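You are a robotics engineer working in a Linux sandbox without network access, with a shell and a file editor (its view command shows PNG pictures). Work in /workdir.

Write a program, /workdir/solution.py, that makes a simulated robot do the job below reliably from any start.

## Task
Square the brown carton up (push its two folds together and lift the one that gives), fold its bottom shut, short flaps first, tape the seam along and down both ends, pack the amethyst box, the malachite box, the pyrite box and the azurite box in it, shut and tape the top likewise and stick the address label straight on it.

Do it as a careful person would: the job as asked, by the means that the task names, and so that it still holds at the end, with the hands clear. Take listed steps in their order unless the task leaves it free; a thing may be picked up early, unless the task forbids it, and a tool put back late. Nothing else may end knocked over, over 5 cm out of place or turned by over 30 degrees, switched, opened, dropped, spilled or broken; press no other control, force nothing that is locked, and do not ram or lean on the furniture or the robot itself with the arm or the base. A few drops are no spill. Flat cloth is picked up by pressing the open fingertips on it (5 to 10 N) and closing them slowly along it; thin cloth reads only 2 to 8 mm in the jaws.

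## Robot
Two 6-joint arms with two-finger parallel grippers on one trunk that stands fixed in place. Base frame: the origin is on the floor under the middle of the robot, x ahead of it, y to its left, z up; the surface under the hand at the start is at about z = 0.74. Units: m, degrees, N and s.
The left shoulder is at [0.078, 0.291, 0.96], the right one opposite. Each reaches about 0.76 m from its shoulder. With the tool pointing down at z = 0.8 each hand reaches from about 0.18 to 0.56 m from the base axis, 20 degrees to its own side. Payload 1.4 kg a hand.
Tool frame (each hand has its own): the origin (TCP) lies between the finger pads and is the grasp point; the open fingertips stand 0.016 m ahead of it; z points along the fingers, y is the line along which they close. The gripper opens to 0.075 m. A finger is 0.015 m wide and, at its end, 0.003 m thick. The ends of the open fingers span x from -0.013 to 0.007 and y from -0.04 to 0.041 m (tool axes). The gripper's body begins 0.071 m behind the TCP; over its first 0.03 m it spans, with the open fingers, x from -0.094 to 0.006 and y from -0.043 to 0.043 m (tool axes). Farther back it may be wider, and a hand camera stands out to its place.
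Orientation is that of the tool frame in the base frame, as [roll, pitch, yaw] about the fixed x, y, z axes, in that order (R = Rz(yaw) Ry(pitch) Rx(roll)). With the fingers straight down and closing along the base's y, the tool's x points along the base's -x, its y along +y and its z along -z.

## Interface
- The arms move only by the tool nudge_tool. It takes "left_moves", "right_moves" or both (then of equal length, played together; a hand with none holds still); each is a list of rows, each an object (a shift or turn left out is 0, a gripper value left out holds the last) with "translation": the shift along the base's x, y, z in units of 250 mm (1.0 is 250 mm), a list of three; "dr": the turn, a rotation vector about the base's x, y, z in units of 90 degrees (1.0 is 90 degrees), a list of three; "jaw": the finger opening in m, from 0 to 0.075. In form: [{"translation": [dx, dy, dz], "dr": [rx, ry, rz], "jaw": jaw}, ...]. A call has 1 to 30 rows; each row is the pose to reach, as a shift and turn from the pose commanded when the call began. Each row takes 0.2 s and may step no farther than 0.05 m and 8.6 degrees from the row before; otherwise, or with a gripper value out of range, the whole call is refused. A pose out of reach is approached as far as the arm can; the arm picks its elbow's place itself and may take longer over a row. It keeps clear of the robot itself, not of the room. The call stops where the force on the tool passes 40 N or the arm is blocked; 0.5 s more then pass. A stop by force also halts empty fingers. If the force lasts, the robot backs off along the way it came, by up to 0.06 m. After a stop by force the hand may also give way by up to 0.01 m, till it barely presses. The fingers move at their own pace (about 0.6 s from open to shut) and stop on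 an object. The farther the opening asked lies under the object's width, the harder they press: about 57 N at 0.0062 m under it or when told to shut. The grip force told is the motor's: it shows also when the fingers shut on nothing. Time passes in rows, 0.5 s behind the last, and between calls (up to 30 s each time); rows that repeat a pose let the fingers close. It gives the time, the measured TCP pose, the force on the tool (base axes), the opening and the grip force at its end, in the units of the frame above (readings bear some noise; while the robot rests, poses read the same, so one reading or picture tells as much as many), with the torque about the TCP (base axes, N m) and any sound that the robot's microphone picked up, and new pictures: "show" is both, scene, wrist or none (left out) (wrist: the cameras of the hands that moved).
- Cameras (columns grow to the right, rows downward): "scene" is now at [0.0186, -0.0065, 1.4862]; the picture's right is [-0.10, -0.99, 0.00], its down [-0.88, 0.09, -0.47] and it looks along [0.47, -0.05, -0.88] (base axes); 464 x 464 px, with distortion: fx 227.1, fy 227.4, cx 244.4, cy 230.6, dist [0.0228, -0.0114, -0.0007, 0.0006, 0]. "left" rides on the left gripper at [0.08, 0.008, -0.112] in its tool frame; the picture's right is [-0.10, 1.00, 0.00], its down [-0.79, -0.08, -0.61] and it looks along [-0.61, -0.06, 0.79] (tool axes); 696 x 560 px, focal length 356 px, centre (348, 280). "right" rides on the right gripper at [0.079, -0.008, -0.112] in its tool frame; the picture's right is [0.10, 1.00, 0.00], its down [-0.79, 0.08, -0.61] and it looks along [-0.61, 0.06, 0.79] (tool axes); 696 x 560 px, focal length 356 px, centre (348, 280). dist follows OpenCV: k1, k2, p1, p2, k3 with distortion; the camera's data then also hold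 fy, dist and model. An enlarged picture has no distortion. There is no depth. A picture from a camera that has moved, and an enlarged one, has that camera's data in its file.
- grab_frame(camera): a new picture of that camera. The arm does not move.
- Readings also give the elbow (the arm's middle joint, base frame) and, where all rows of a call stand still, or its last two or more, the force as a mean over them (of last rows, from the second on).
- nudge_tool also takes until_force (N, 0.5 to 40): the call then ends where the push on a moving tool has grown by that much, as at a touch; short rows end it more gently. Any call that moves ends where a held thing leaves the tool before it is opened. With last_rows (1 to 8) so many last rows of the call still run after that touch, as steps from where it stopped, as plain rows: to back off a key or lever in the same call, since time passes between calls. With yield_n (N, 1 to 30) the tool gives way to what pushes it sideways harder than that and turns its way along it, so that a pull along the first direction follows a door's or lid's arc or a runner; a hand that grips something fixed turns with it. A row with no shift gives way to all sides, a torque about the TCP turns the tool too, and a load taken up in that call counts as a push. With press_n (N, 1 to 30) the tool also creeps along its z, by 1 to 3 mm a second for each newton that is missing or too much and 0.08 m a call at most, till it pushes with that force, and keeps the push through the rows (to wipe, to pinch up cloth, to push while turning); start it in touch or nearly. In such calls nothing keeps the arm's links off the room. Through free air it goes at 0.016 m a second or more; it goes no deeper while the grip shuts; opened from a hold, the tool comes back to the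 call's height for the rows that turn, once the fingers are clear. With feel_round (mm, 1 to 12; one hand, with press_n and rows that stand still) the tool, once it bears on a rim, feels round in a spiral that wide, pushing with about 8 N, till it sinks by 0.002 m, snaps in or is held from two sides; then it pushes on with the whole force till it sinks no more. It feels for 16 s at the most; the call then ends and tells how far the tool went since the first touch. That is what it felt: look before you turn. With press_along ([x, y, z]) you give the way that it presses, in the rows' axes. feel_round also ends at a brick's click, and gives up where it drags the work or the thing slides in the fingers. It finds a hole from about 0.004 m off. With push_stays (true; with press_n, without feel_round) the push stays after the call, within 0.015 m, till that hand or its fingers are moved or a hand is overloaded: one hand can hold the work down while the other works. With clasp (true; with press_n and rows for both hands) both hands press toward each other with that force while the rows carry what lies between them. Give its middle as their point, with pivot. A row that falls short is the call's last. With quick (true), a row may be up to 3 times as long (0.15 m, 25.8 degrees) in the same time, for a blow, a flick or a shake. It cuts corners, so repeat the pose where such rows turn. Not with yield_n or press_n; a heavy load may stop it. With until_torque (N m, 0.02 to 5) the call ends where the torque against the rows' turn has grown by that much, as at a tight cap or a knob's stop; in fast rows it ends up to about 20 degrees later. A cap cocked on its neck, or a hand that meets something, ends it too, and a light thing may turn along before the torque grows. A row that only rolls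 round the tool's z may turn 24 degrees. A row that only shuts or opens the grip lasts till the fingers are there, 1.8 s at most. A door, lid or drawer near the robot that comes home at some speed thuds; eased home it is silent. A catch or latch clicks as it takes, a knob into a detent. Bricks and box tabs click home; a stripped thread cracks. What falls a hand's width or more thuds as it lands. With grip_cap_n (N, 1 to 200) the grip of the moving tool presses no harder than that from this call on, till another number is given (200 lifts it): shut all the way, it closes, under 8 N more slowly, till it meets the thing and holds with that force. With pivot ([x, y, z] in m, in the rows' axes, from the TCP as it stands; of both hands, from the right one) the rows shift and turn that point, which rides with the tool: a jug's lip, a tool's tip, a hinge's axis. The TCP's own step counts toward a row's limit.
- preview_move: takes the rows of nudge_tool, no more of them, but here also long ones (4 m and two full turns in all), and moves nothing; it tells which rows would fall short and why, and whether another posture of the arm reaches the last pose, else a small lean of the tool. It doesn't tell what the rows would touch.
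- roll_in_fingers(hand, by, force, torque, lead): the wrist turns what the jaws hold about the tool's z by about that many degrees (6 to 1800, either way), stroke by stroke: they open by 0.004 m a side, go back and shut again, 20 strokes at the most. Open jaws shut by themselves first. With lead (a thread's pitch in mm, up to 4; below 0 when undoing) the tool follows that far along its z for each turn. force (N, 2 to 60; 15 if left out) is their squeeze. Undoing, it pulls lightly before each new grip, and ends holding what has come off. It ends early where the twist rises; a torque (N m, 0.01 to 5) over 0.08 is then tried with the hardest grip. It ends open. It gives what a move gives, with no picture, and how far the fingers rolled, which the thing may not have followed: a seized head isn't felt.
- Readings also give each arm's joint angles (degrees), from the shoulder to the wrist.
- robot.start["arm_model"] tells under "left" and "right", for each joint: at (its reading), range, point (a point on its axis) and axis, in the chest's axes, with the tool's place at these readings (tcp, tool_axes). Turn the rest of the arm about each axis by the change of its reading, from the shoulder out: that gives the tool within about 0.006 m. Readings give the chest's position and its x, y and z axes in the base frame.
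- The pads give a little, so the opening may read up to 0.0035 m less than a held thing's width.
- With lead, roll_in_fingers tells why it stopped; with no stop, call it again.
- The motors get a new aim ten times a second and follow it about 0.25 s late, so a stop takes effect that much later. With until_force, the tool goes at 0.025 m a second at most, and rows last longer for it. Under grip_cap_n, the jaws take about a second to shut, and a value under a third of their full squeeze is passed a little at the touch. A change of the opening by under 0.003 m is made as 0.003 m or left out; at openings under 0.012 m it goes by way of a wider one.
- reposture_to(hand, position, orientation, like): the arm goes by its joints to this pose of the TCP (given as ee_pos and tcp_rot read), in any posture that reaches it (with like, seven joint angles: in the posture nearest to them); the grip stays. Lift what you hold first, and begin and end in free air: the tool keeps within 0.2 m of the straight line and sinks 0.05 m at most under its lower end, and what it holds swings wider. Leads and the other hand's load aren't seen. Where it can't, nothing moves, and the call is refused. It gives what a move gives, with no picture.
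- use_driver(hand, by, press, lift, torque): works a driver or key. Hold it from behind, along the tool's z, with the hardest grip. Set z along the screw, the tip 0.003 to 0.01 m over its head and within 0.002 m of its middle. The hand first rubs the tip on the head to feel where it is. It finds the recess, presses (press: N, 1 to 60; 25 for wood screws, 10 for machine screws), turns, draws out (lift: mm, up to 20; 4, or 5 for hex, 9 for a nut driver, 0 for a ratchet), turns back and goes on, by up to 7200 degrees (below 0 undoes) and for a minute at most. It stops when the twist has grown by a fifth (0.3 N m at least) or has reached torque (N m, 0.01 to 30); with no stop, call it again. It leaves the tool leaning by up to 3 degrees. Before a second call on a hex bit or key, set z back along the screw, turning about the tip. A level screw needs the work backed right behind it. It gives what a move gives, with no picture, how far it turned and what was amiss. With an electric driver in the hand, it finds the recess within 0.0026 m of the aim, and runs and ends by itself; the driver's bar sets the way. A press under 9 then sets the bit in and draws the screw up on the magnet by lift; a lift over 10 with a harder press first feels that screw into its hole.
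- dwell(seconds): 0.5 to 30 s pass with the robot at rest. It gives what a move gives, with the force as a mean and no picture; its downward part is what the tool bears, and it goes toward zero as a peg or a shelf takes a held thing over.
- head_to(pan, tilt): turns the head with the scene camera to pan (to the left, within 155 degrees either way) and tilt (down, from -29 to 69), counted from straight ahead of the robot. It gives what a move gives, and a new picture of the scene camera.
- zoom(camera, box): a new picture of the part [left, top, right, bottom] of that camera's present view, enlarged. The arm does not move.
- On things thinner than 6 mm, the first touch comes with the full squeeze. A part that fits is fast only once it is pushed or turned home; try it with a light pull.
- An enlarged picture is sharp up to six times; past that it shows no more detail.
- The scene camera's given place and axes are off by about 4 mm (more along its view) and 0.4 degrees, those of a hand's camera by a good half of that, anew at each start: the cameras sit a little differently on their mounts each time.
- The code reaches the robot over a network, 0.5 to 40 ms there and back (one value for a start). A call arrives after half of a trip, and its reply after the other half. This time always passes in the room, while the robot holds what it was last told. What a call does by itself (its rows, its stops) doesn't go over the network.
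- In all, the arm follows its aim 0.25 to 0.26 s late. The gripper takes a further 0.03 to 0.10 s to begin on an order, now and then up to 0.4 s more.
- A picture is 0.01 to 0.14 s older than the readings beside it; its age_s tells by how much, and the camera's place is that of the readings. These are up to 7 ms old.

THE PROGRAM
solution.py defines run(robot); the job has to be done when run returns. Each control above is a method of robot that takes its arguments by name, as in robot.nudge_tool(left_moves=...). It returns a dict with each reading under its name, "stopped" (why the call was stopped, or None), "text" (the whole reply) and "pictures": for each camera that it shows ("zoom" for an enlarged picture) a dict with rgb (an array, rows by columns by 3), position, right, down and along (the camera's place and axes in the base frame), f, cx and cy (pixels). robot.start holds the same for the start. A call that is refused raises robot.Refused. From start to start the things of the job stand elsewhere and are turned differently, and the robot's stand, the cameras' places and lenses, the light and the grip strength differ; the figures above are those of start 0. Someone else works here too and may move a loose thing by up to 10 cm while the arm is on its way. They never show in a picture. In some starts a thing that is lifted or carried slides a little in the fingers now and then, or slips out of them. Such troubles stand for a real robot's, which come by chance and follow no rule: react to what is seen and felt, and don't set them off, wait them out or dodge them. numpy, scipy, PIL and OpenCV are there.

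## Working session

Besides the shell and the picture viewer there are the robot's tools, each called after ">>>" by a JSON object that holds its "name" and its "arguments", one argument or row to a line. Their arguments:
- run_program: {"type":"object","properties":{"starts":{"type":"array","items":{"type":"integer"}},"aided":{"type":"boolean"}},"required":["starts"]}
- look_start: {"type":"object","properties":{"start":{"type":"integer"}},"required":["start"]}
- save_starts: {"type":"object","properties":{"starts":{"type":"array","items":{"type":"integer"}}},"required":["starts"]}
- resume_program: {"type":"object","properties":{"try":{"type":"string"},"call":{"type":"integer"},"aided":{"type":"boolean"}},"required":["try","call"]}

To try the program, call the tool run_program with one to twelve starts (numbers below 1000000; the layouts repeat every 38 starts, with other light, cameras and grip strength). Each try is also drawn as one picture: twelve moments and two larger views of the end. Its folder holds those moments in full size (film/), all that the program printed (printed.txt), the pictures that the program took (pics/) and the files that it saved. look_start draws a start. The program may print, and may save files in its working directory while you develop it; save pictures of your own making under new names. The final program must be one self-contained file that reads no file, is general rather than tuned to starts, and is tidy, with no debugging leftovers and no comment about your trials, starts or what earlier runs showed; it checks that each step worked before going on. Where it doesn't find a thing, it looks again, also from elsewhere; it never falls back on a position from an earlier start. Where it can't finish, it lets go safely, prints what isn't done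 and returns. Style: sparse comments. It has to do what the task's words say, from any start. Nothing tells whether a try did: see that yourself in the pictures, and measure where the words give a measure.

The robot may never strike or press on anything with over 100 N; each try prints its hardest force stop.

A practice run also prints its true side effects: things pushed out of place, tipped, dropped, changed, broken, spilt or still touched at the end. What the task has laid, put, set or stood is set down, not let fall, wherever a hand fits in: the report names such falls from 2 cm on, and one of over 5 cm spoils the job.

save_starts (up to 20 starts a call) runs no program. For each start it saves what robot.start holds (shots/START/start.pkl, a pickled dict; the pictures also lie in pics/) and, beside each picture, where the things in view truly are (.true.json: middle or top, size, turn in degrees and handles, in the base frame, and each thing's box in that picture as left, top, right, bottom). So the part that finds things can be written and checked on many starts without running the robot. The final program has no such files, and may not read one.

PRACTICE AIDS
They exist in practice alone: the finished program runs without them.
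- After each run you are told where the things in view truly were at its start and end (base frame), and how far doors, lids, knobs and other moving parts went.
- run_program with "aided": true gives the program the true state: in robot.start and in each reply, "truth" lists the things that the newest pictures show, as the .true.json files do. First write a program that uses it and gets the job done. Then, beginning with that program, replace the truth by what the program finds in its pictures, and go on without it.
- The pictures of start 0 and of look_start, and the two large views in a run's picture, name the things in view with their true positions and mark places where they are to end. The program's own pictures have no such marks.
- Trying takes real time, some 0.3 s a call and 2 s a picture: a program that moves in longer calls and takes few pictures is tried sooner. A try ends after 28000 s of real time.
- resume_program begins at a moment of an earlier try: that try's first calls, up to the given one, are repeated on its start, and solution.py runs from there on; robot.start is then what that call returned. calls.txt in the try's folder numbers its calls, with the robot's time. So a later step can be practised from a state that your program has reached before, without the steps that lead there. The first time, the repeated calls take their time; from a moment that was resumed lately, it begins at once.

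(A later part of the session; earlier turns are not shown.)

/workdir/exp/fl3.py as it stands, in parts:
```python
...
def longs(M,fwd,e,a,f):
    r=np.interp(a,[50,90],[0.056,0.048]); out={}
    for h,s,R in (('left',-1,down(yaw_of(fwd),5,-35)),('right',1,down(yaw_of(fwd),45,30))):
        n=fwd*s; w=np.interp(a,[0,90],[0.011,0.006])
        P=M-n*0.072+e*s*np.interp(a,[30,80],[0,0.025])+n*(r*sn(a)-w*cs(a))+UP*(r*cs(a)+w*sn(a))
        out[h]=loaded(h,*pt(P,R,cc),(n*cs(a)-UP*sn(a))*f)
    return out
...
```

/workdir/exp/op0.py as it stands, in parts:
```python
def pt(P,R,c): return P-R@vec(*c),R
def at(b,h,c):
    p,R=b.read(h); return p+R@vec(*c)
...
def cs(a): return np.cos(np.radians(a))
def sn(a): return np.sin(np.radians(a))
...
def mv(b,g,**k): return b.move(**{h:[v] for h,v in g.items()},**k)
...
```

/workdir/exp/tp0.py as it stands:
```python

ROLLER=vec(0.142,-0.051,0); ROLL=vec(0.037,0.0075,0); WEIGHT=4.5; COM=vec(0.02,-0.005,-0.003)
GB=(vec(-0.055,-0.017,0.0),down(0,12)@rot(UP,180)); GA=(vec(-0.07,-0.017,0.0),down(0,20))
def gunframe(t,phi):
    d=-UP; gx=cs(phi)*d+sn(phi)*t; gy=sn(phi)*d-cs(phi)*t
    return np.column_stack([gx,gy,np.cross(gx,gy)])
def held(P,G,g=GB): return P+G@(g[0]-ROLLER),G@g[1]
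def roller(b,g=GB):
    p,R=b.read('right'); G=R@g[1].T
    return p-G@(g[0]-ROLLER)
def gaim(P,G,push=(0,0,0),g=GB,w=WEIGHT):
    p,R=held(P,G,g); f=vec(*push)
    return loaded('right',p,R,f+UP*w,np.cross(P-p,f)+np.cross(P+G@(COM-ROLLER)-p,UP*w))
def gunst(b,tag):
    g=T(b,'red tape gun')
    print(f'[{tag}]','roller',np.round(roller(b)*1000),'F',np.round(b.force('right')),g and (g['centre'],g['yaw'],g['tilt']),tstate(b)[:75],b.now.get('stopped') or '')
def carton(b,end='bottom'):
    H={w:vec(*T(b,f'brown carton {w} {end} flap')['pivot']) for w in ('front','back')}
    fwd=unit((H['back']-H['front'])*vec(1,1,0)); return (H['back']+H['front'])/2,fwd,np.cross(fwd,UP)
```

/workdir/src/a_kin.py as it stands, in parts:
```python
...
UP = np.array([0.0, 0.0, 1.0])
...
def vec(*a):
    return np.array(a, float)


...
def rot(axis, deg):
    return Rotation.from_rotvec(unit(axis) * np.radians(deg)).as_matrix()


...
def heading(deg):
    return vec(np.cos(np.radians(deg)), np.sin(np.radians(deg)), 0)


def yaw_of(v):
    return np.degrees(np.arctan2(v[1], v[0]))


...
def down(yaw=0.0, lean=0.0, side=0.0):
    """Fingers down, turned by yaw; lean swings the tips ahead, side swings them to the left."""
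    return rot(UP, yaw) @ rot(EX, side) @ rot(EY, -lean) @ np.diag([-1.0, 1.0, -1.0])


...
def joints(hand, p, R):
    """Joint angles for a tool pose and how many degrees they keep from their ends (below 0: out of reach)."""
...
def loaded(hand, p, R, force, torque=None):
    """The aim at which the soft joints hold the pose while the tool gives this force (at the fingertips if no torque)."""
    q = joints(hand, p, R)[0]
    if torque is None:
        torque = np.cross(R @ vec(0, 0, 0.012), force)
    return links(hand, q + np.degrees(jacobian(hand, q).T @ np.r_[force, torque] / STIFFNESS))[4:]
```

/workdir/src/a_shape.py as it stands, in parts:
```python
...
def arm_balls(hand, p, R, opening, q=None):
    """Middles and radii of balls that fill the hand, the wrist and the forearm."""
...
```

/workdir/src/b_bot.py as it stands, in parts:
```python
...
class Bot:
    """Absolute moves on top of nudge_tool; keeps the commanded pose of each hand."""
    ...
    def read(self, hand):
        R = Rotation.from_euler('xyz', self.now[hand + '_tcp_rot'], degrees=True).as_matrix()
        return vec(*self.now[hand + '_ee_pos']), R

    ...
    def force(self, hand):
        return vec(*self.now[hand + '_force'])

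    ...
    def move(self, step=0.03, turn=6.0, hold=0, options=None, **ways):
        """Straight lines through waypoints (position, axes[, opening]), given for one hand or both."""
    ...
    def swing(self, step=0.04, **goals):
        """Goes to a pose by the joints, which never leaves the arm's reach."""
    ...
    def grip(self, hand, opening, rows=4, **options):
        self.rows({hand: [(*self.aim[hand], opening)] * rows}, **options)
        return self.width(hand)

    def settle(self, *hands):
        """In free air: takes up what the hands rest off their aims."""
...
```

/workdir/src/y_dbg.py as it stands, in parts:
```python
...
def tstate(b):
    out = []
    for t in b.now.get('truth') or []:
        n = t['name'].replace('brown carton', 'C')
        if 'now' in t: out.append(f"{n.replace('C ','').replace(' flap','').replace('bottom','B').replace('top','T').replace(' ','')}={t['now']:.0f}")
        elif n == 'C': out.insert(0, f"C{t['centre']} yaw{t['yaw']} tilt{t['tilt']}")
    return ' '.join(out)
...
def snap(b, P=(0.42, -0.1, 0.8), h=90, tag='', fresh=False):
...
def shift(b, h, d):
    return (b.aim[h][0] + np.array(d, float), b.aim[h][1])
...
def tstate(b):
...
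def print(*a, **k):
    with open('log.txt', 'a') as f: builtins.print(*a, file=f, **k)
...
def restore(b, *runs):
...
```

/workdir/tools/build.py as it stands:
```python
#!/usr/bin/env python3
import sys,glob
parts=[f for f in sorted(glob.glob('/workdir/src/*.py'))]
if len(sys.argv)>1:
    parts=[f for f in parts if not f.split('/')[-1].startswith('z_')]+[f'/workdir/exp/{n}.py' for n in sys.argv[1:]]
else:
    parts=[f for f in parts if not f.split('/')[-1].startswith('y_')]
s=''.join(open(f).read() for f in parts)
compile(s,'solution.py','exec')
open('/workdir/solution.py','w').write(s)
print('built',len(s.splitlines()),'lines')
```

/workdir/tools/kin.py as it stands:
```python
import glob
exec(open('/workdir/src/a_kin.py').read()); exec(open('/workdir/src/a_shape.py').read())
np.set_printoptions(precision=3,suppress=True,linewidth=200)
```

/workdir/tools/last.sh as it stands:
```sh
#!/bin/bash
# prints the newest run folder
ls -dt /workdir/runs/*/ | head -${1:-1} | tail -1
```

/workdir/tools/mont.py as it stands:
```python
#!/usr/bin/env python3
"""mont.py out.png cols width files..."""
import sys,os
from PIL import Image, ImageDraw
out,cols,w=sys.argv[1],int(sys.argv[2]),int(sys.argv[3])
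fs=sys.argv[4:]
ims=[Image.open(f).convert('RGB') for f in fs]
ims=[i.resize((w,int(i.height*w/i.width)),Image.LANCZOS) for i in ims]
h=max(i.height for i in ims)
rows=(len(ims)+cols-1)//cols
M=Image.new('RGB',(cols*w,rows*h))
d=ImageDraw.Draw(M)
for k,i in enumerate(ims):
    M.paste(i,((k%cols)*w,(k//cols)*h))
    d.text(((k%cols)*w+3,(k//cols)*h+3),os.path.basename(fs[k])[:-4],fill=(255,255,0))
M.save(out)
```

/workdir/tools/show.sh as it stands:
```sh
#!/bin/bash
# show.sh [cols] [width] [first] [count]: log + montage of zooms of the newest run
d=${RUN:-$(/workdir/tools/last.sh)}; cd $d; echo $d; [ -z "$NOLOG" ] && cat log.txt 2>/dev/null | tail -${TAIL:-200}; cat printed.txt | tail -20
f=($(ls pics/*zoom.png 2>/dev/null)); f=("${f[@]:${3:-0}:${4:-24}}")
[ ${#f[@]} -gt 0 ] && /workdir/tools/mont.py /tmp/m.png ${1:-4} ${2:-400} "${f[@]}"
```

```bash
cd /workdir && tail -12 runs/036_start4/log.txt; cat > /tmp/c.py <<'E'
exec(open('/workdir/tools/kin.py').read())
HANDS=('left','right')
exec(open('/workdir/exp/op0.py').read()); exec(open('/workdir/exp/tp0.py').read())
M=vec(0.417,-0.162,0.908); fwd=heading(6); e=np.cross(fwd,UP)
cc=(-0.003,0,0.013)
for lean,side in ((5,-35),(15,-35),(25,-35),(5,-45),(15,-45),(-10,-45),(-10,-55),(5,-55)):
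    rs=[]
    for a in (-20,0,30,60,90):
        r=np.interp(a,[50,90],[0.056,0.048]); s=-1; R=down(yaw_of(fwd),lean,side)
        n=fwd*s; w=np.interp(a,[0,90],[0.011,0.006])
        P=M-n*0.072+e*s*np.interp(a,[30,80],[0,0.025])+n*(r*sn(a)-w*cs(a))+UP*(r*cs(a)+w*sn(a))
        rs.append(round(joints('left',*pt(P,R,cc))[1]))
        if a==-20: rs.append(round(joints('left',*pt(P+UP*0.05,R,cc))[1]))
    print(lean,side,rs)
E
python3 /tmp/c.py
```

```text
100 2  l in 40 up -1 F(-6,-0) r in 42 up -2 F(0,1) C[0.346, -0.165, 0.859] y-85 t90 W 87/87/93 B(l/r/f/b) 104/102/-2/-2 T(l/r/
   !! reach left 2 [48. 63. 31. 82. 95. 52.]
130 3  l in 32 up -22 F(-2,1) r in 33 up -24 F(1,2) C[0.346, -0.165, 0.859] y-85 t90 W 87/87/93 B(l/r/f/b) 136/133/-2/-2 T(l/r/
   !! reach left 2 [47. 63. 31. 83. 96. 52.]
155 4  l in 16 up -36 F(6,1) r in 19 up -37 F(2,2) C[0.346, -0.165, 0.859] y-85 t90 W 87/87/93 B(l/r/f/b) 161/157/-2/? T(l/r/f
   !! reach left 1 [48. 62. 30. 79. 94. 53.]
130 0  l in 44 up -16 F(-3,1) r in 41 up -26 F(-0,2) C[0.346, -0.165, 0.859] y-85 t90 W 87/87/93 B(l/r/f/b) 120/130/-2/-2 T(l/r/
100 0  l in 49 up 1 F(5,2) r in 48 up -3 F(0,1) C[0.346, -0.165, 0.859] y-84 t90 W 87/87/93 B(l/r/f/b) 101/102/-2/-2 T(l/r/
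70 0  l in 44 up 24 F(5,1) r in 42 up 20 F(-1,-1) C[0.346, -0.165, 0.859] y-84 t90 W 87/87/93 B(l/r/f/b) 98/98/-2/-2 T(l/r/f/
40 0  l in 28 up 42 F(3,1) r in 26 up 38 F(0,-2) C[0.346, -0.165, 0.859] y-84 t90 W 87/87/93 B(l/r/f/b) 98/98/-2/-2 T(l/r/f/
[free] t=101.5 |l tip[384 -24 1001] e[1 -2 1] a1 F[4 -4 2] w0 |r tip[404 -302 1001] e[-2 -1 1] a1 F[-4 0 -2] w0 
      C[0.346, -0.165, 0.859] y-84 t90 W 87/87/93 B(l/r/f/b) 98/98/-2/-2 T(l/r/f/b) 1/-0/?/?
5 -35 [-57, -78, -47, -25, 8, 28]
15 -35 [-27, -48, -17, 4, 36, 56]
25 -35 [1, -20, 10, 29, 58, 59]
5 -45 [-25, -44, -14, 9, 42, 61]
15 -45 [6, -14, 17, 39, 58, 58]
-10 -45 [-79, -96, -66, -41, -9, 9]
-10 -55 [-50, -66, -37, -11, 21, 38]
5 -55 [6, -12, 18, 42, 55, 55]
```

```bash
cd /workdir && sed -i "s/('left',-1,down(yaw_of(fwd),5,-35))/('left',-1,down(yaw_of(fwd),25,-47))/" exp/fl3.py && tools/build.py op0 tp0 fl3
```

```text
built 452 lines
```

>>> {"name": "resume_program", "arguments": {
  "try": "036_start4",
  "call": 101,
  "aided": true
}}

```text
start 4: the program ran to its end; ended at 151 s after 38 calls; force stops 0; side effects: swap gun is still touched; picture: runs/037_start4/film.png
truly, at the start (base frame, m): brown carton middle [0.43, -0.035, 0.742], turned -90.0 degrees; amethyst box middle [0.335, 0.172, 0.757], turned -85.0 degrees; brown carton inside top [0.387, -0.035, 0.813], turned -90.0 degrees; malachite box middle [0.328, 0.37, 0.757], turned -53.0 degrees; pyrite box middle [0.577, 0.111, 0.757], turned 16.0 degrees; azurite box middle [0.462, 0.319, 0.757], turned -9.0 degrees; address label middle [0.56, 0.22, 0.815], turned -90.0 degrees; brown carton left bottom flap middle [0.35, 0.0, 0.748], turned to 0.0 degrees (shut 90.0, open 0.0); brown carton front bottom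 flap middle [0.346, -0.035, 0.742], turned to 0.0 degrees (shut 90.0, open 0.0); brown carton left wall middle [0.429, 0.0, 0.748], turned to 2.0 degrees (shut 90.0, open 0.0); brown carton back bottom flap middle [0.346, -0.175, 0.751], turned to 0.0 degrees (shut 90.0, open 0.0); brown carton back wall middle [0.43, -0.175, 0.751], turned to 178.0 degrees (shut 90.0, open 0.0); brown carton left top flap middle [0.509, 0.0, 0.748], turned to 0.0 degrees (shut 90.0, open 0.0); brown carton front top flap middle [0.513, -0.035, 0.742], turned to 0.0 degrees (shut 90.0, open 0.0); label feeder middle [0.586, 0.22, 0.777], turned -90.0 degrees; brown carton back top flap middle [0.513, -0.175, 0.751], turned to 0.0 degrees (shut 90.0, open 0.0)
truly, at the end (base frame, m): brown carton middle [0.346, -0.161, 0.859], turned -67.0 degrees; amethyst box middle [0.335, 0.172, 0.757], turned -85.0 degrees; brown carton inside top [0.412, -0.133, 0.901], turned -67.0 degrees; malachite box middle [0.328, 0.37, 0.757], turned -53.0 degrees; pyrite box middle [0.577, 0.111, 0.757], turned 16.0 degrees; azurite box middle [0.462, 0.319, 0.757], turned -9.0 degrees; address label middle [0.56, 0.22, 0.815], turned -90.0 degrees; brown carton back bottom flap middle [0.47, -0.115, 0.941], turned to 18.7 degrees (shut 90.0, open 0.0); red tape gun middle [0.431, -0.397, 1.001], turned 86.0 degrees; brown carton left bottom flap middle [0.384, -0.071, 0.903], turned to 90.6 degrees (shut 90.0, open 0.0); brown carton back wall middle [0.481, -0.11, 0.859], turned to 92.5 degrees (shut 90.0, open 0.0); brown carton front bottom flap middle [0.347, -0.161, 0.943], turned to 1.5 degrees (shut 90.0, open 0.0); brown carton right bottom flap middle [0.443, -0.201, 0.904], turned to 88.9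 degrees (shut 90.0, open 0.0); brown carton left wall middle [0.372, -0.037, 0.859], turned to 87.5 degrees (shut 90.0, open 0.0); brown carton right wall middle [0.456, -0.234, 0.859], turned to 87.5 degrees (shut 90.0, open 0.0); brown carton back top flap middle [0.481, -0.11, 0.775], turned to -0.4 degrees (shut 90.0, open 0.0)
truly, parts that move: brown carton left bottom flap turns from 90 (shut) to 0 (open) degrees: 0 at the start, 0 to 167.4 on the way, 90.6 at the end; brown carton front bottom flap turns from 90 (shut) to 0 (open) degrees: 0 at the start, -2 to 8.9 on the way, 1.5 at the end; brown carton left wall turns from 90 (shut) to 0 (open) degrees: 2 at the start, 2 to 91.1 on the way, 87.5 at the end; brown carton back bottom flap turns from 90 (shut) to 0 (open) degrees: 0 at the start, -2.3 to 37.5 on the way, 18.7 at the end; brown carton back wall turns from 90 (shut) to 0 (open) degrees: 178 at the start, 88.9 to 178 on the way, 92.5 at the end; brown carton left top flap turns from 90 (shut) to 0 (open) degrees: 0 at the start, 0 to 0.7 on the way, 0.7 at the end; brown carton front top flap turns from 90 (shut) to 0 (open) degrees: 0 at the start, -7.6 to 1 on the way, 0.1 at the end; brown carton back top flap turns from 90 (shut) to 0 (open) degrees: 0 at the start, -0.5 to 0.8 on the way, -0.4 at the end
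```

```bash
cd /workdir && tools/show.sh 4 400 -4
```

```text
/workdir/runs/037_start4/
[ 0.418  -0.1615  0.907 ] [0.9988 0.0486 0.    ]
[0] t=106.2 |l tip[504 -160 962] e[9 2 3] a1 F[7 -4 1] w0 |r tip[336 -165 956] e[-5 -0 -9] a2 F[-3 0 -2] w0 
      C[0.338, -0.173, 0.859] y-80 t90 W 87/87/93 B(l/r/f/b) 92/90/3/5 T(l/r/f/b) ?/?/1/-0
[3] t=107.1 |l tip[497 -161 963] e[18 5 8] a4 F[9 -3 2] w0 |r tip[341 -165 958] e[-12 1 -14] a4 F[-4 -0 -1] w0 
      C[0.341, -0.176, 0.859] y-78 t90 W 87/87/93 B(l/r/f/b) 92/90/6/9 T(l/r/f/b) ?/?/1/-0
[12] t=108.2 |l tip[487 -159 960] e[33 8 17] a6 F[6 0 1] w0 |r tip[347 -169 952] e[-20 0 -22] a6 F[-8 -1 -0] w0 
      C[0.344, -0.176, 0.859] y-76 t90 W 87/87/93 B(l/r/f/b) 92/90/9/17 T(l/r/f/b) ?/?/1/0
[30] t=109.5 |l tip[478 -155 953] e[45 5 29] a10 F[2 3 2] w0 |r tip[351 -174 931] e[-27 -3 -27] a8 F[-6 -1 2] w0 
      C[0.35, -0.174, 0.859] y-73 t90 W 87/87/93 B(l/r/f/b) 92/89/8/30 T(l/r/f/b) ?/?/-0/1
[50] t=110.9 |l tip[471 -145 949] e[53 -3 46] a13 F[10 -2 6] w0 |r tip[354 -183 910] e[-31 -1 -23] a8 F[-8 -1 2] w0 
      C[0.352, -0.173, 0.859] y-72 t90 W 91/91/89 B(l/r/f/b) 91/89/5/37 T(l/r/f/b) ?/?/-1/1
[70] t=112.0 |l tip[477 -135 952] e[59 -10 70] a16 F[8 -0 9] w0 |r tip[366 -180 908] e[-17 10 2] a5 F[-8 -2 8] w0 
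      C[0.363, -0.169, 0.859] y-69 t90 W 90/90/90 B(l/r/f/b) 91/89/2/38 T(l/r/f/b) ?/-0/-5/?
[90] t=113.4 |l tip[480 -132 953] e[55 -19 91] a18 F[5 1 12] w0 |r tip[372 -185 890] e[2 10 12] a4 F[-8 -2 4] w0 
      C[0.367, -0.167, 0.859] y-67 t90 W 89/89/91 B(l/r/f/b) 91/89/4/37 T(l/r/f/b) ?/-0/-8/?
[92] t=114.5 |l tip[479 -132 950] e[64 -32 114] a22 F[7 1 16] w0 |r tip[372 -187 888] e[18 11 27] a7 F[-7 -2 9] w0 
      C[0.367, -0.167, 0.859] y-67 t90 W 89/89/91 B(l/r/f/b) 91/89/4/37 T(l/r/f/b) ?/-0/-7/?
[] t=114.5 |l tip[479 -132 950] e[64 -32 114] a22 F[7 1 16] w0 |r tip[372 -187 888] e[18 11 27] a7 F[-7 -2 9] w0 
      C[0.367, -0.167, 0.859] y-67 t90 W 89/89/91 B(l/r/f/b) 91/89/4/37 T(l/r/f/b) ?/-0/-7/-0
80 C[0.367, -0.167, 0.859] y-65 t90 W 87/87/93 B(l/r/f/b) 91/89/5/37 T(l/r/f/b) ?/-0/-4/-0
60 C[0.365, -0.168, 0.859] y-65 t90 W 87/87/93 B(l/r/f/b) 91/89/1/37 T(l/r/f/b) ?/-0/-1/-0
40 C[0.367, -0.169, 0.859] y-70 t90 W 87/87/93 B(l/r/f/b) 91/89/2/32 T(l/r/f/b) 1/?/-0/-0
25 C[0.364, -0.173, 0.859] y-74 t90 W 87/87/93 B(l/r/f/b) 91/89/2/29 T(l/r/f/b) 1/?/0/-0
[] t=121.7 |l tip[471 -82 985] e[-1 -1 -5] a1 F[3 -1 -1] w0 |r tip[368 -242 987] e[1 1 -3] a0 F[-1 1 -2] w0 
      C[0.346, -0.161, 0.859] y-67 t90 W 88/88/92 B(l/r/f/b) 91/89/2/19 T(l/r/f/b) ?/?/0/-0
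[turned] roller [ 321. -628.  670.] F [-0. -1.  0.] ([0.481, -0.444, 0.769], 53.0, 0) C[0.346, -0.161, 0.859] y-67 t90 W 88/88/92 B(l/r/f/b) 91/89/2/19 T(l/r/f/b 
[] t=144.2 |l tip[471 -81 984] e[-2 -0 -5] a1 F[2 0 0] w0 |r tip[463 -500 754] e[1 -1 1] a0 F[-2 1 1] w22 
      C[0.346, -0.161, 0.859] y-67 t90 W 88/88/92 B(l/r/f/b) 91/89/2/19 T(l/r/f/b) ?/?/?/-0
[B] roller [ 611. -367.  771.] F [-2.  1.  1.] ([0.48, -0.443, 0.769], 52.0, 0) C[0.346, -0.161, 0.859] y-67 t90 W 88/88/92 B(l/r/f/b) 91/89/2/19 T(l/r/f/b 
[up] roller [ 610. -366.  916.] F [-2.  2. -5.] ([0.48, -0.444, 0.912], 53.0, 1) C[0.346, -0.161, 0.859] y-67 t90 W 88/88/92 B(l/r/f/b) 91/89/2/19 T(l/r/f/b 
[] t=151.2 |l tip[470 -81 984] e[-2 -0 -6] a1 F[-0 -0 -0] w0 |r tip[444 -386 1061] e[-9 -2 -38] a8 F[1 0 -6] w22 
      C[0.346, -0.161, 0.859] y-67 t90 W 88/88/92 B(l/r/f/b) 91/89/2/19 T(l/r/f/b) ?/?/?/-0
[ready] roller [ 428. -333.  869.] F [ 1.  0. -6.] ([0.431, -0.397, 1.001], 86.0, 91) C[0.346, -0.161, 0.859] y-67 t90 W 88/88/92 B(l/r/f/b) 91/89/2/19 T(l/r/f/b 
```

View /tmp/m.png

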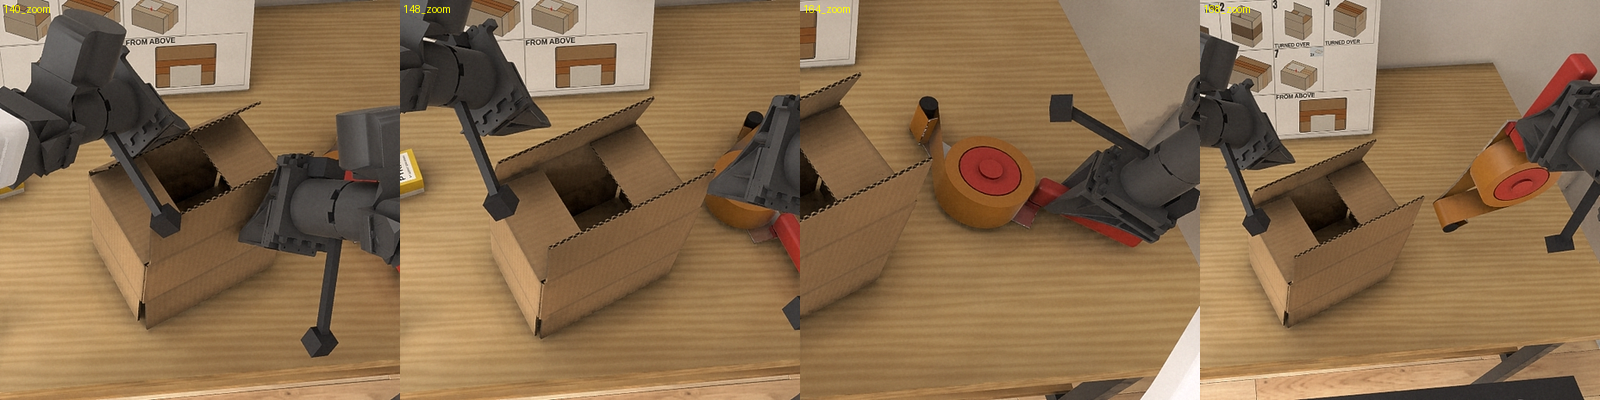

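```bash
cd /workdir && cat > exp/fl4.py <<'E'

cc=(-0.003,0,0.013)
def longs(M,fwd,e,a):
    r=np.interp(a,[50,90],[0.057,0.05]); out={}
    for h,s,R in (('left',1,down(yaw_of(fwd),12,-33)),('right',-1,down(yaw_of(fwd),10,33))):
        n=fwd*s; w=np.interp(a,[0,90],[0.010,0.006])
        P=M-n*0.072-e*s*np.interp(a,[50,85],[0,0.012])+n*(r*sn(a)-w*cs(a))+UP*(r*cs(a)+w*sn(a))
        out[h]=(P,R,n*cs(a)-UP*sn(a))
    return out
def aims(g,f): return {h:loaded(h,*pt(P,R,cc),d*f[h]) for h,(P,R,d) in g.items()}
def run(robot):
    b=Bot(robot); restore(b,'028_start4','030_start4','035_start4','036_start4'); C=(0.42,-0.15,0.88)
    M,fwd,e=carton(b); print(M,fwd); f=dict(left=0,right=0)
    g=aims(longs(M,fwd,e,-20),f); b.swing(**{h:(p+UP*0.05,R) for h,(p,R) in g.items()}); mv(b,g); b.settle(*HANDS)
    for a,f0 in ((-5,0),(3,2),(12,4),(24,5),(36,5),(48,5),(60,5),(72,5),(82,5),(90,5)):
        g=longs(M,fwd,e,a); f={h:max(f[h],f0) for h in f}
        for k in range(3):
            mv(b,aims(g,f),step=0.012)
            err={h:(P-at(b,h,cc))@d for h,(P,R,d) in g.items()}
            print(a,*[f'{h[0]} f{f[h]:.1f} lag{err[h]*1000:.0f} {np.round((at(b,h,cc)-g[h][0])*1000)}' for h in f],tstate(b)[:80])
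            if a>0: f={h:np.clip(f[h]+100*err[h],0,12) for h in f}
            if max(err.values())<0.008: break
    snap(b,C,70,'',True)
    for a,k in ((80,0.7),(65,0.4),(50,0),(25,0)): mv(b,aims(longs(M,fwd,e,a),{h:f[h]*k for h in f}),step=0.01); print(a,tstate(b))
    b.move(left=[shift(b,'left',UP*0.03-e*0.08)],right=[shift(b,'right',UP*0.03+e*0.08)]); snap(b,C,70,'',True)
    G0=rot(UP,10); P0=vec(0.464,-0.406,0.769)+G0@ROLLER; G1=rot(UP,52); P1=P0+G0@(ROLL-ROLLER)-G1@(ROLL-ROLLER)+vec(0,-0.02,0)
    p,R=held(P0,G0,GA); b.move(right=[(p+UP*0.2,R,0.06)]); b.move(right=[(p+UP*0.04,R)]); b.settle('right'); b.move(right=[(p,R)],step=0.015); b.grip('right',0,5)
    b.move(right=[gaim(P0+UP*0.012,G0,g=GA),gaim(P1+UP*0.012,G1,g=GA),held(P1,G1,GA)],step=0.015); b.grip('right',0.06,4); gunst(b,'turned')
    b.move(right=[shift(b,'right',UP*0.09)])
    p,R=held(P1,G1); b.swing(right=(p+UP*0.09,R)); b.move(right=[(p+UP*0.04,R)]); b.settle('right'); b.move(right=[(p,R)],step=0.015); b.grip('right',0,5)
    b.move(right=[gaim(P1+UP*0.01,G1),gaim(P1+UP*0.15,G1)],step=0.02); gunst(b,'up')
    G=gunframe(-e,5); P=M+e*0.17-UP*0.04
    b.swing(right=gaim(P,G)); snap(b,(0.42,-0.25,0.92),90,'',True); gunst(b,'ready')
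E
cat > /tmp/c.py <<'E'
exec(open('/workdir/tools/kin.py').read())
HANDS=('left','right')
for n in ('op0','tp0','fl4'): exec(open(f'/workdir/exp/{n}.py').read())
M=vec(0.417,-0.162,0.908); fwd=heading(3); e=np.cross(fwd,UP)
for a in (-20,0,30,60,75,90):
    g=aims(longs(M,fwd,e,a),dict(left=0,right=0)); g2=aims(longs(M,fwd,e,a),dict(left=8,right=8))
    (m1,r1),(m2,r2)=[arm_balls(h,*g[h],0) for h in HANDS]
    d=(np.linalg.norm(m1[:,None]-m2[None],axis=2)-r1[:,None]-r2[None]).min()
    print(a,[round(joints(h,*g[h])[1]) for h in HANDS],[round(joints(h,*g2[h])[1]) for h in HANDS],round(d,3))
E
python3 /tmp/c.py; tools/build.py op0 tp0 fl4
```

```text
-20 [50, 16] [54, 7] 0.065
0 [46, 19] [52, 9] 0.056
30 [44, 25] [46, 16] 0.037
60 [43, 32] [44, 26] 0.029
75 [49, 35] [45, 32] 0.034
90 [52, 38] [47, 37] 0.038
built 458 lines
```

>>> {"name": "resume_program", "arguments": {
  "try": "036_start4",
  "call": 101,
  "aided": true
}}

```text
start 4: the program ran to its end; ended at 153 s after 40 calls; force stops 0; side effects: swap gun is still touched; picture: runs/038_start4/film.png
truly, at the start (base frame, m): brown carton middle [0.43, -0.035, 0.742], turned -90.0 degrees; amethyst box middle [0.335, 0.172, 0.757], turned -85.0 degrees; brown carton inside top [0.387, -0.035, 0.813], turned -90.0 degrees; malachite box middle [0.328, 0.37, 0.757], turned -53.0 degrees; pyrite box middle [0.577, 0.111, 0.757], turned 16.0 degrees; azurite box middle [0.462, 0.319, 0.757], turned -9.0 degrees; address label middle [0.56, 0.22, 0.815], turned -90.0 degrees; brown carton left bottom flap middle [0.35, 0.0, 0.748], turned to 0.0 degrees (shut 90.0, open 0.0); brown carton front bottom flap middle [0.346, -0.035, 0.742], turned to 0.0 degrees (shut 90.0, open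 0.0); brown carton left wall middle [0.429, 0.0, 0.748], turned to 2.0 degrees (shut 90.0, open 0.0); brown carton back bottom flap middle [0.346, -0.175, 0.751], turned to 0.0 degrees (shut 90.0, open 0.0); brown carton back wall middle [0.43, -0.175, 0.751], turned to 178.0 degrees (shut 90.0, open 0.0); brown carton left top flap middle [0.509, 0.0, 0.748], turned to 0.0 degrees (shut 90.0, open 0.0); brown carton front top flap middle [0.513, -0.035, 0.742], turned to 0.0 degrees (shut 90.0, open 0.0); label feeder middle [0.586, 0.22, 0.777], turned -90.0 degrees; brown carton back top flap middle [0.513, -0.175, 0.751], turned to 0.0 degrees (shut 90.0, open 0.0)
truly, at the end (base frame, m): brown carton middle [0.295, -0.136, 0.859], turned -111.0 degrees; amethyst box middle [0.335, 0.172, 0.757], turned -85.0 degrees; malachite box middle [0.328, 0.37, 0.757], turned -53.0 degrees; pyrite box middle [0.577, 0.111, 0.757], turned 16.0 degrees; azurite box middle [0.462, 0.319, 0.757], turned -9.0 degrees; address label middle [0.56, 0.22, 0.815], turned -90.0 degrees; red tape gun middle [0.428, -0.398, 0.996], turned 84.0 degrees; brown carton front bottom flap middle [0.318, -0.144, 0.933], turned to 43.0 degrees (shut 90.0, open 0.0); brown carton left bottom flap middle [0.387, -0.095, 0.903], turned to 90.6 degrees (shut 90.0, open 0.0); brown carton back bottom flap middle [0.405, -0.179, 0.932], turned to 46.1 degrees (shut 90.0, open 0.0); brown carton left wall middle [0.401, -0.062, 0.859], turned to 89.6 degrees (shut 90.0, open 0.0); brown carton right bottom flap middle [0.337, -0.228, 0.904], turned to 89.0 degrees (shut 90.0, open 0.0); brown carton back wall middle [0.429, -0.188, 0.859], turned to 90.4 degrees (shut 90.0, open 0.0); brown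 carton left top flap middle [0.4, -0.063, 0.779], turned to 0.7 degrees (shut 90.0, open 0.0); brown carton right wall middle [0.324, -0.262, 0.859], turned to 89.6 degrees (shut 90.0, open 0.0); brown carton front top flap middle [0.296, -0.136, 0.775], turned to 1.1 degrees (shut 90.0, open 0.0)
truly, parts that move: brown carton left bottom flap turns from 90 (shut) to 0 (open) degrees: 0 at the start, 0 to 97.9 on the way, 90.6 at the end; brown carton front bottom flap turns from 90 (shut) to 0 (open) degrees: 0 at the start, -1.5 to 85 on the way, 43 at the end; brown carton left wall turns from 90 (shut) to 0 (open) degrees: 2 at the start, 2 to 92.6 on the way, 89.6 at the end; brown carton back bottom flap turns from 90 (shut) to 0 (open) degrees: 0 at the start, -1.5 to 88.7 on the way, 46.1 at the end; brown carton back wall turns from 90 (shut) to 0 (open) degrees: 178 at the start, 87.4 to 178 on the way, 90.4 at the end; brown carton left top flap turns from 90 (shut) to 0 (open) degrees: 0 at the start, 0 to 0.7 on the way, 0.7 at the end; brown carton front top flap turns from 90 (shut) to 0 (open) degrees: 0 at the start, 0 to 3.9 on the way, 1.1 at the end; brown carton back top flap turns from 90 (shut) to 0 (open) degrees: 0 at the start, -0.2 to 1.4 on the way, 1.4 at the end
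```

```bash
cd /workdir && tools/show.sh 3 500 -3
```

```text
/workdir/runs/038_start4/
[ 0.418  -0.1615  0.907 ] [0.9988 0.0486 0.    ]
   !! reach right -5 [ 5. 56. 17. 93. 58.  9.]
-5 l f0.0 lag0 [-1.  1.  3.] r f0.0 lag1 [ 0. -1. -3.] C[0.346, -0.165, 0.859] y-85 t90 W 87/87/93 B(l/r/f/b) 94/95/0/0 T(l/r/f/b) ?/?/
3 l f2.0 lag-1 [ 1. -0.  2.] r f2.0 lag-4 [-4. -1. -4.] C[0.344, -0.167, 0.859] y-90 t90 W 92/92/88 B(l/r/f/b) 91/89/6/6 T(l/r/f/b) ?/?/
12 l f4.0 lag-0 [-0.  2.  0.] r f4.0 lag-2 [-1. -3. -4.] C[0.343, -0.164, 0.859] y-92 t90 W 93/93/87 B(l/r/f/b) 91/89/13/10 T(l/r/f/b) ?/
24 l f5.0 lag1 [-2.  2. -2.] r f5.0 lag5 [ 7. -3. -3.] C[0.34, -0.163, 0.859] y-93 t90 W 92/92/88 B(l/r/f/b) 91/89/24/13 T(l/r/f/b) ?/?
36 l f5.1 lag7 [-7.  1.  2.] r f5.5 lag13 [15. -3.  1.] C[0.34, -0.163, 0.859] y-93 t90 W 92/92/88 B(l/r/f/b) 91/89/30/15 T(l/r/f/b) ?/?
36 l f5.7 lag4 [-6.  1. -1.] r f6.8 lag9 [11. -3.  1.] C[0.338, -0.163, 0.859] y-93 t90 W 92/92/88 B(l/r/f/b) 91/89/33/18 T(l/r/f/b) ?/
36 l f6.2 lag2 [-4.  2. -1.] r f7.7 lag5 [ 7. -3. -0.] C[0.336, -0.163, 0.859] y-93 t90 W 92/92/88 B(l/r/f/b) 91/89/36/21 T(l/r/f/b) ?/
48 l f6.4 lag2 [-6.  2. -2.] r f8.2 lag-2 [ 2. -4. -4.] C[0.336, -0.163, 0.859] y-93 t90 W 92/92/88 B(l/r/f/b) 91/89/49/44 T(l/r/f/b) ?/
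60 l f6.6 lag-1 [-4. -2. -3.] r f8.0 lag-8 [-4. -3. -7.] C[0.337, -0.162, 0.859] y-93 t90 W 92/92/88 B(l/r/f/b) 91/89/62/66 T(l/r/f/b) ?/
72 l f6.6 lag0 [-5. -6. -2.] r f7.2 lag-6 [-2. -1. -6.] C[0.337, -0.162, 0.859] y-93 t90 W 92/92/88 B(l/r/f/b) 91/89/74/77 T(l/r/f/b) ?/
82 l f6.6 lag3 [-5. -8.  2.] r f6.6 lag-3 [-1.  2. -3.] C[0.337, -0.161, 0.859] y-93 t90 W 91/91/89 B(l/r/f/b) 91/89/79/84 T(l/r/f/b) ?/
90 l f6.9 lag5 [-5. -9.  5.] r f6.3 lag0 [-1.  3.  0.] C[0.337, -0.161, 0.859] y-93 t90 W 91/91/89 B(l/r/f/b) 91/90/85/89 T(l/r/f/b) ?/
[] t=116.2 |l tip[391 -161 915] e[8 -33 48] a10 F[-2 -1 6] w0 |r tip[440 -168 911] e[5 12 21] a4 F[1 2 6] w0 
      C[0.337, -0.161, 0.859] y-93 t90 W 91/91/89 B(l/r/f/b) 91/90/85/89 T(l/r/f/b) ?/?/3/1
80 C[0.338, -0.158, 0.859] y-93 t90 W 90/90/90 B(l/r/f/b) 91/89/79/85 T(l/r/f/b) ?/?/2/1
65 C[0.338, -0.157, 0.859] y-93 t90 W 89/89/91 B(l/r/f/b) 91/89/70/67 T(l/r/f/b) ?/?/2/1
50 C[0.342, -0.161, 0.859] y-92 t90 W 90/90/90 B(l/r/f/b) 91/89/54/50 T(l/r/f/b) ?/?/1/1
25 C[0.343, -0.162, 0.859] y-92 t90 W 90/90/90 B(l/r/f/b) 91/89/43/46 T(l/r/f/b) ?/?/1/1
[] t=122.6 |l tip[362 -86 989] e[3 -1 -1] a1 F[2 -1 0] w0 |r tip[477 -239 992] e[-1 -1 2] a1 F[1 -0 0] w0 
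      C[0.343, -0.162, 0.859] y-92 t90 W 90/90/90 B(l/r/f/b) 91/89/43/46 T(l/r/f/b) 1/-0/?/?
[turned] roller [ 317. -624.  669.] F [ 1. -0. -1.] ([0.478, -0.44, 0.769], 52.0, 0) C[0.343, -0.162, 0.859] y-92 t90 W 90/?/90 B(l/r/f/b) 91/89/43/46 T(l/r/f/b 
[up] roller [ 609. -365.  913.] F [-0.  0. -5.] ([0.48, -0.442, 0.911], 53.0, 1) C[0.343, -0.162, 0.859] y-92 t90 W 90/90/90 B(l/r/f/b) 91/89/43/46 T(l/r/f/ 
[] t=153.1 |l tip[362 -86 989] e[3 -0 -1] a1 F[1 -0 -0] w0 |r tip[444 -385 1060] e[-8 -1 -40] a8 F[3 -2 -2] w22 
      C[0.295, -0.136, 0.859] y-111 t90 W 90/90/90 B(l/r/f/b) 91/89/43/46 T(l/r/f/b) 1/?/1/?
[ready] roller [ 430. -333.  867.] F [ 3. -2. -2.] ([0.428, -0.398, 0.996], 84.0, 91) C[0.295, -0.136, 0.859] y-111 t90 W 90/90/90 B(l/r/f/b) 91/89/43/46 T(l/r/f 
```

View /tmp/m.png

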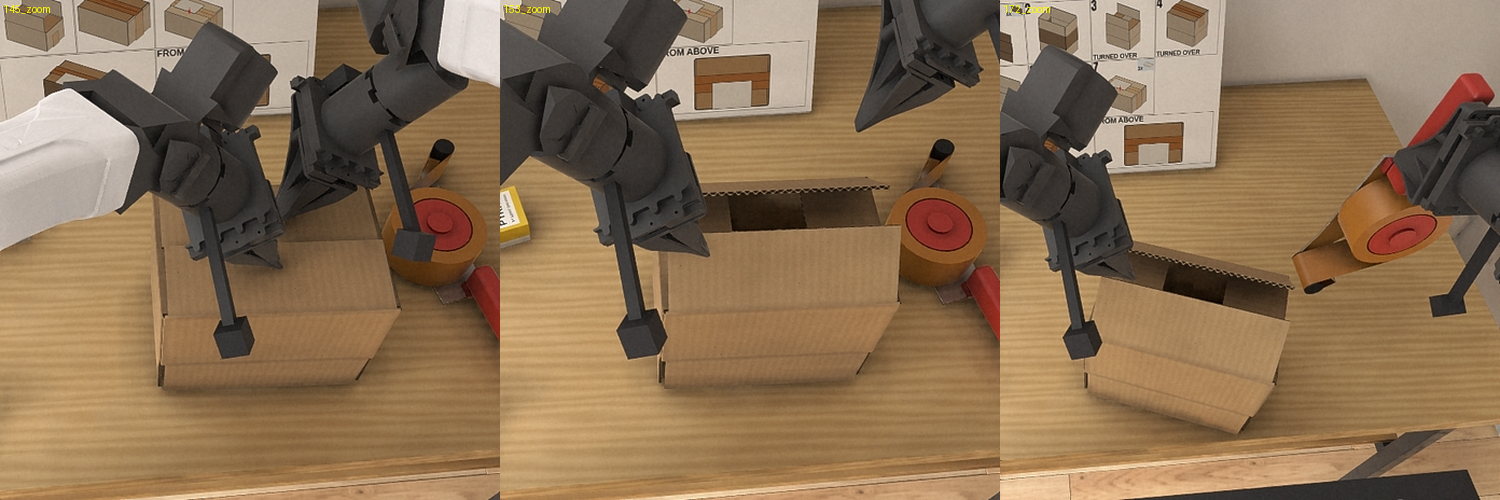

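```bash
cd /workdir && tail -8 runs/038_start4/calls.txt | cut -c1-200; ls runs/038_start4 runs/038_start4/film; cat exp/gun3.py | head -60
```

```text
134 141.9 s nudge_tool
135 142.7 s nudge_tool
136 144.0 s nudge_tool
137 146.2 s nudge_tool
138 148.7 s nudge_tool
139 153.1 s nudge_tool
140 153.1 s grab_frame
141 153.2 s zoom
runs/038_start4:
aims.pkl
calls.txt
film
film.png
log.txt
pics
printed.txt
solution.py

runs/038_start4/film:
00_101s.png
01_107s.png
02_113s.png
03_116s.png
04_123s.png
05_123s.png
06_123s.png
07_129s.png
08_141s.png
09_149s.png
10_153s.png
11_153s.png

def run(robot):
    b=Bot(robot); restore(b,'020_start4')
    q=vec(-40,-5,115,62,90,-30)
    b.swing(left=links('left',q)[4:])
    for phi,F in ((-29,8),(-29,16),(20,10),(-60,10)):
        G=gunframe(-EX,phi)
        b.move(right=[gaim(vec(0.46,0.0,0.80),G)]); gunst(b,f'over {phi}')
        b.move(right=[gaim(vec(0.46,0.0,0.765),G),gaim(vec(0.46,0.0,0.762),G,(0,0,-F))],step=0.01,hold=5); gunst(b,'press')
        b.move(right=[gaim(vec(x,0.0,0.762),G,(0,0,-F)) for x in (0.44,0.42,0.40,0.39)],step=0.007); gunst(b,'rolled')
        snap(b,(0.43,0,0.78),45,'rolled')
        b.move(right=[gaim(vec(0.39,0.0,0.765),G),gaim(vec(0.37,-0.03,0.80),G)],step=0.01); gunst(b,'up')
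        snap(b,(0.43,0,0.78),45,'rolled')
```

View /workdir/runs/038_start4/film.png

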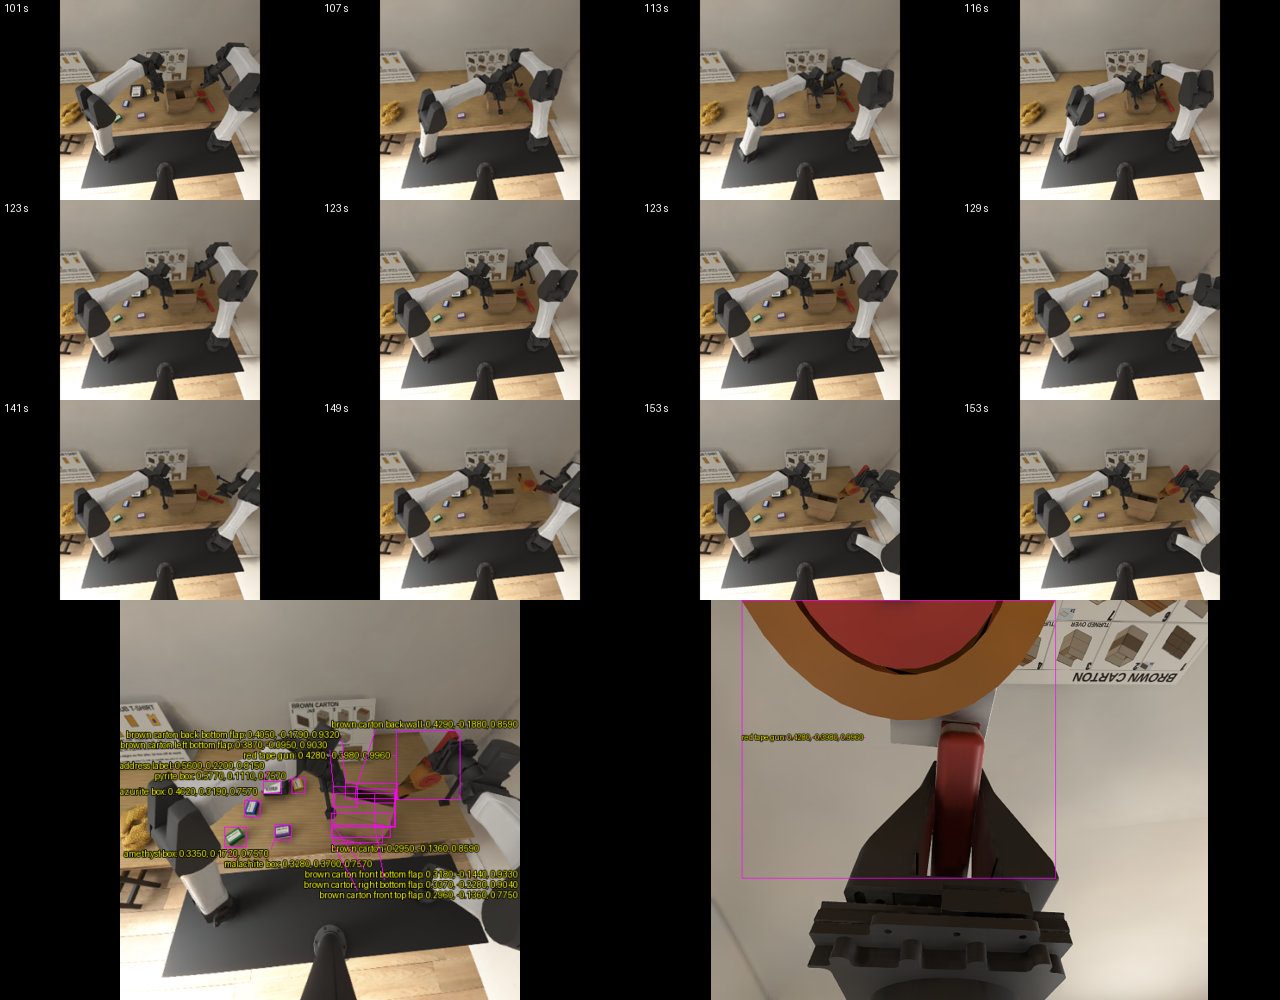

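```bash
cd /workdir && cat > exp/tp1.py <<'E'

RR=0.0115
def lhold(M,fwd,e,s,z,gap,F,lean=25):
    R=down(yaw_of(e),lean); P=M+e*s+UP*z
    return (*loaded('left',*pt(P,R,(-0.003,0,0.015)),vec(*F)),gap)
def lwhere(b): return at(b,'left',(-0.003,0,0.015))
E
cat > exp/tp2.py <<'E'

def run(robot):
    b=Bot(robot); restore(b,'038_start4'); C=(0.42,-0.2,0.9)
    M,fwd,e=carton(b); print(M,fwd); t=-e
    b.swing(right=gaim(M+e*0.22+UP*0.08,gunframe(t,5)))
    b.move(right=[gaim(M+e*0.15-UP*0.04,gunframe(t,5))]); gunst(b,'ready')
    b.swing(left=lhold(M,fwd,e,-0.01,0.09,0.06,(0,0,0))); b.move(left=[lhold(M,fwd,e,-0.01,0.06,0.06,(0,0,0))]); b.settle('left')
    for z,gap,f in ((0.046,0.06,0),(0.036,0.052,6),(0.024,0.044,11),(0.012,0.038,13),(0.004,0.036,15),(0.002,0.036,17)):
        b.move(left=[lhold(M,fwd,e,-0.01,z,gap,-UP*f)],step=0.008); print(z,f,np.round((lwhere(b)-M)*1000),tstate(b)[:85])
    snap(b,C,70,'held',True)
    M,fwd,e=carton(b); print(M,fwd); t=-e
    def go(s,z,phi,push,n=1,tag=''):
        P=M+e*s+UP*z; F=e*push[0]+UP*push[1]
        b.move(right=[gaim(P,gunframe(t,phi),F)],left=[lhold(M,fwd,e,-0.01,0.002,0.036,-UP*17-e*push[0])],step=0.008)
        d=roller(b)-M; print(tag,s,z,phi,push,'-> roller',np.round([d@e*1000,d@fwd*1000,d[2]*1000]),'F',np.round(b.force('right')),'left',np.round((lwhere(b)-M)*1000),tstate(b)[:75])
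    w=0.109+RR; top=0.004+RR
    go(w+0.01,-0.04,5,(0,0)); go(w,-0.04,5,(-2,0)); go(w,-0.04,5,(-6,0)); snap(b,C,70,'wall',True)
    go(w,-0.02,5,(-6,1)); go(w,0.0,5,(-6,2)); snap(b,C,70,'up',True)
    go(0.109+RR*0.7,0.004+RR*0.7,0,(-5,-3)); go(0.109,top,-5,(-2,-7)); go(0.08,top,-10,(-2,-8)); go(0.05,top,-10,(-2,-8)); snap(b,C,70,'top',True)
    print([ (x['name'],x) for x in b.now['truth'] if 'tape' in x['name']])
E
cat > /tmp/c.py <<'E'
exec(open('/workdir/tools/kin.py').read())
HANDS=('left','right')
for n in ('op0','tp0','tp1'): exec(open(f'/workdir/exp/{n}.py').read())
M=vec(0.413,-0.164,0.908); fwd=heading(-2); e=np.cross(fwd,UP); t=-e
L=lhold(M,fwd,e,-0.01,0.002,0.036,-UP*17)
print(joints('left',*L[:2]),joints('left',*lhold(M,fwd,e,-0.01,0.09,0.06,(0,0,0))[:2]))
Ln=lhold(M,fwd,e,-0.01,0.002,0.036,(0,0,0))
for s,z,phi in ((0.22,0.08,5),(0.15,-0.04,5),(0.12,0,5),(0.109,0.015,-5),(0.05,0.015,-10),(0.05,0.015,10),(0.02,0.015,10)):
    g=gaim(M+e*s+UP*z,gunframe(t,phi)); gn=held(M+e*s+UP*z,gunframe(t,phi))
    (m1,r1),(m2,r2)=arm_balls('left',*Ln),arm_balls('right',*gn,0.022)
    d=(np.linalg.norm(m1[:,None]-m2[None],axis=2)-r1[:,None]-r2[None]).min()
    print(s,z,phi,joints('right',*g),round(d,3))
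E
python3 /tmp/c.py; tools/build.py op0 tp0 tp1 tp2
```

```text
(array([ 49.451,  74.542,  17.22 ,  84.066,  75.6  , -39.757]), np.float64(-3.7648585355152253)) (array([ 49.451,  59.996,  13.76 ,  87.285,  73.394, -39.757]), np.float64(-4.000000000000115))
0.22 0.08 5 (array([-35.653, -23.248, 107.759,  12.21 ,  55.577,  -3.094]), np.float64(53.57701551854976)) 0.239
0.15 -0.04 5 (array([-19.018, -32.908, 140.813, -13.654,  72.062,   1.204]), np.float64(34.18709119346349)) 0.151
0.12 0 5 (array([-10.638, -34.994, 132.713,  -4.058,  80.378,   3.045]), np.float64(42.286646950692415)) 0.127
0.109 0.015 -5 (array([  6.561, -34.484, 127.745,   0.518,  99.673,  -3.664]), np.float64(47.254673446541545)) 0.087
0.05 0.015 -10 (array([ 28.016, -27.702, 124.194,   0.08 , 122.06 ,  -3.712]), np.float64(50.806304729446566)) 0.02
0.05 0.015 10 (array([  3.013, -35.22 , 130.847,  -2.338,  92.832,  11.038]), np.float64(44.15281109466656)) 0.084
0.02 0.015 10 (array([ 11.596, -34.015, 130.279,  -2.718, 101.357,  12.825]), np.float64(44.721109819506665)) 0.056
built 451 lines
```

```bash
cd /workdir && sed -i 's/gap,F,lean=25/gap,F,lean=40/' exp/tp1.py && python3 /tmp/c.py | head -1; tools/build.py op0 tp0 tp1 tp2
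```

```text
(array([ 46.001,  57.177,  54.923,  57.656,  67.352, -38.423]), np.float64(28.92965089124877)) (array([ 46.001,  59.613,  13.76 ,  76.389,  62.46 , -38.423]), np.float64(-3.9999999999998925))
built 451 lines
```

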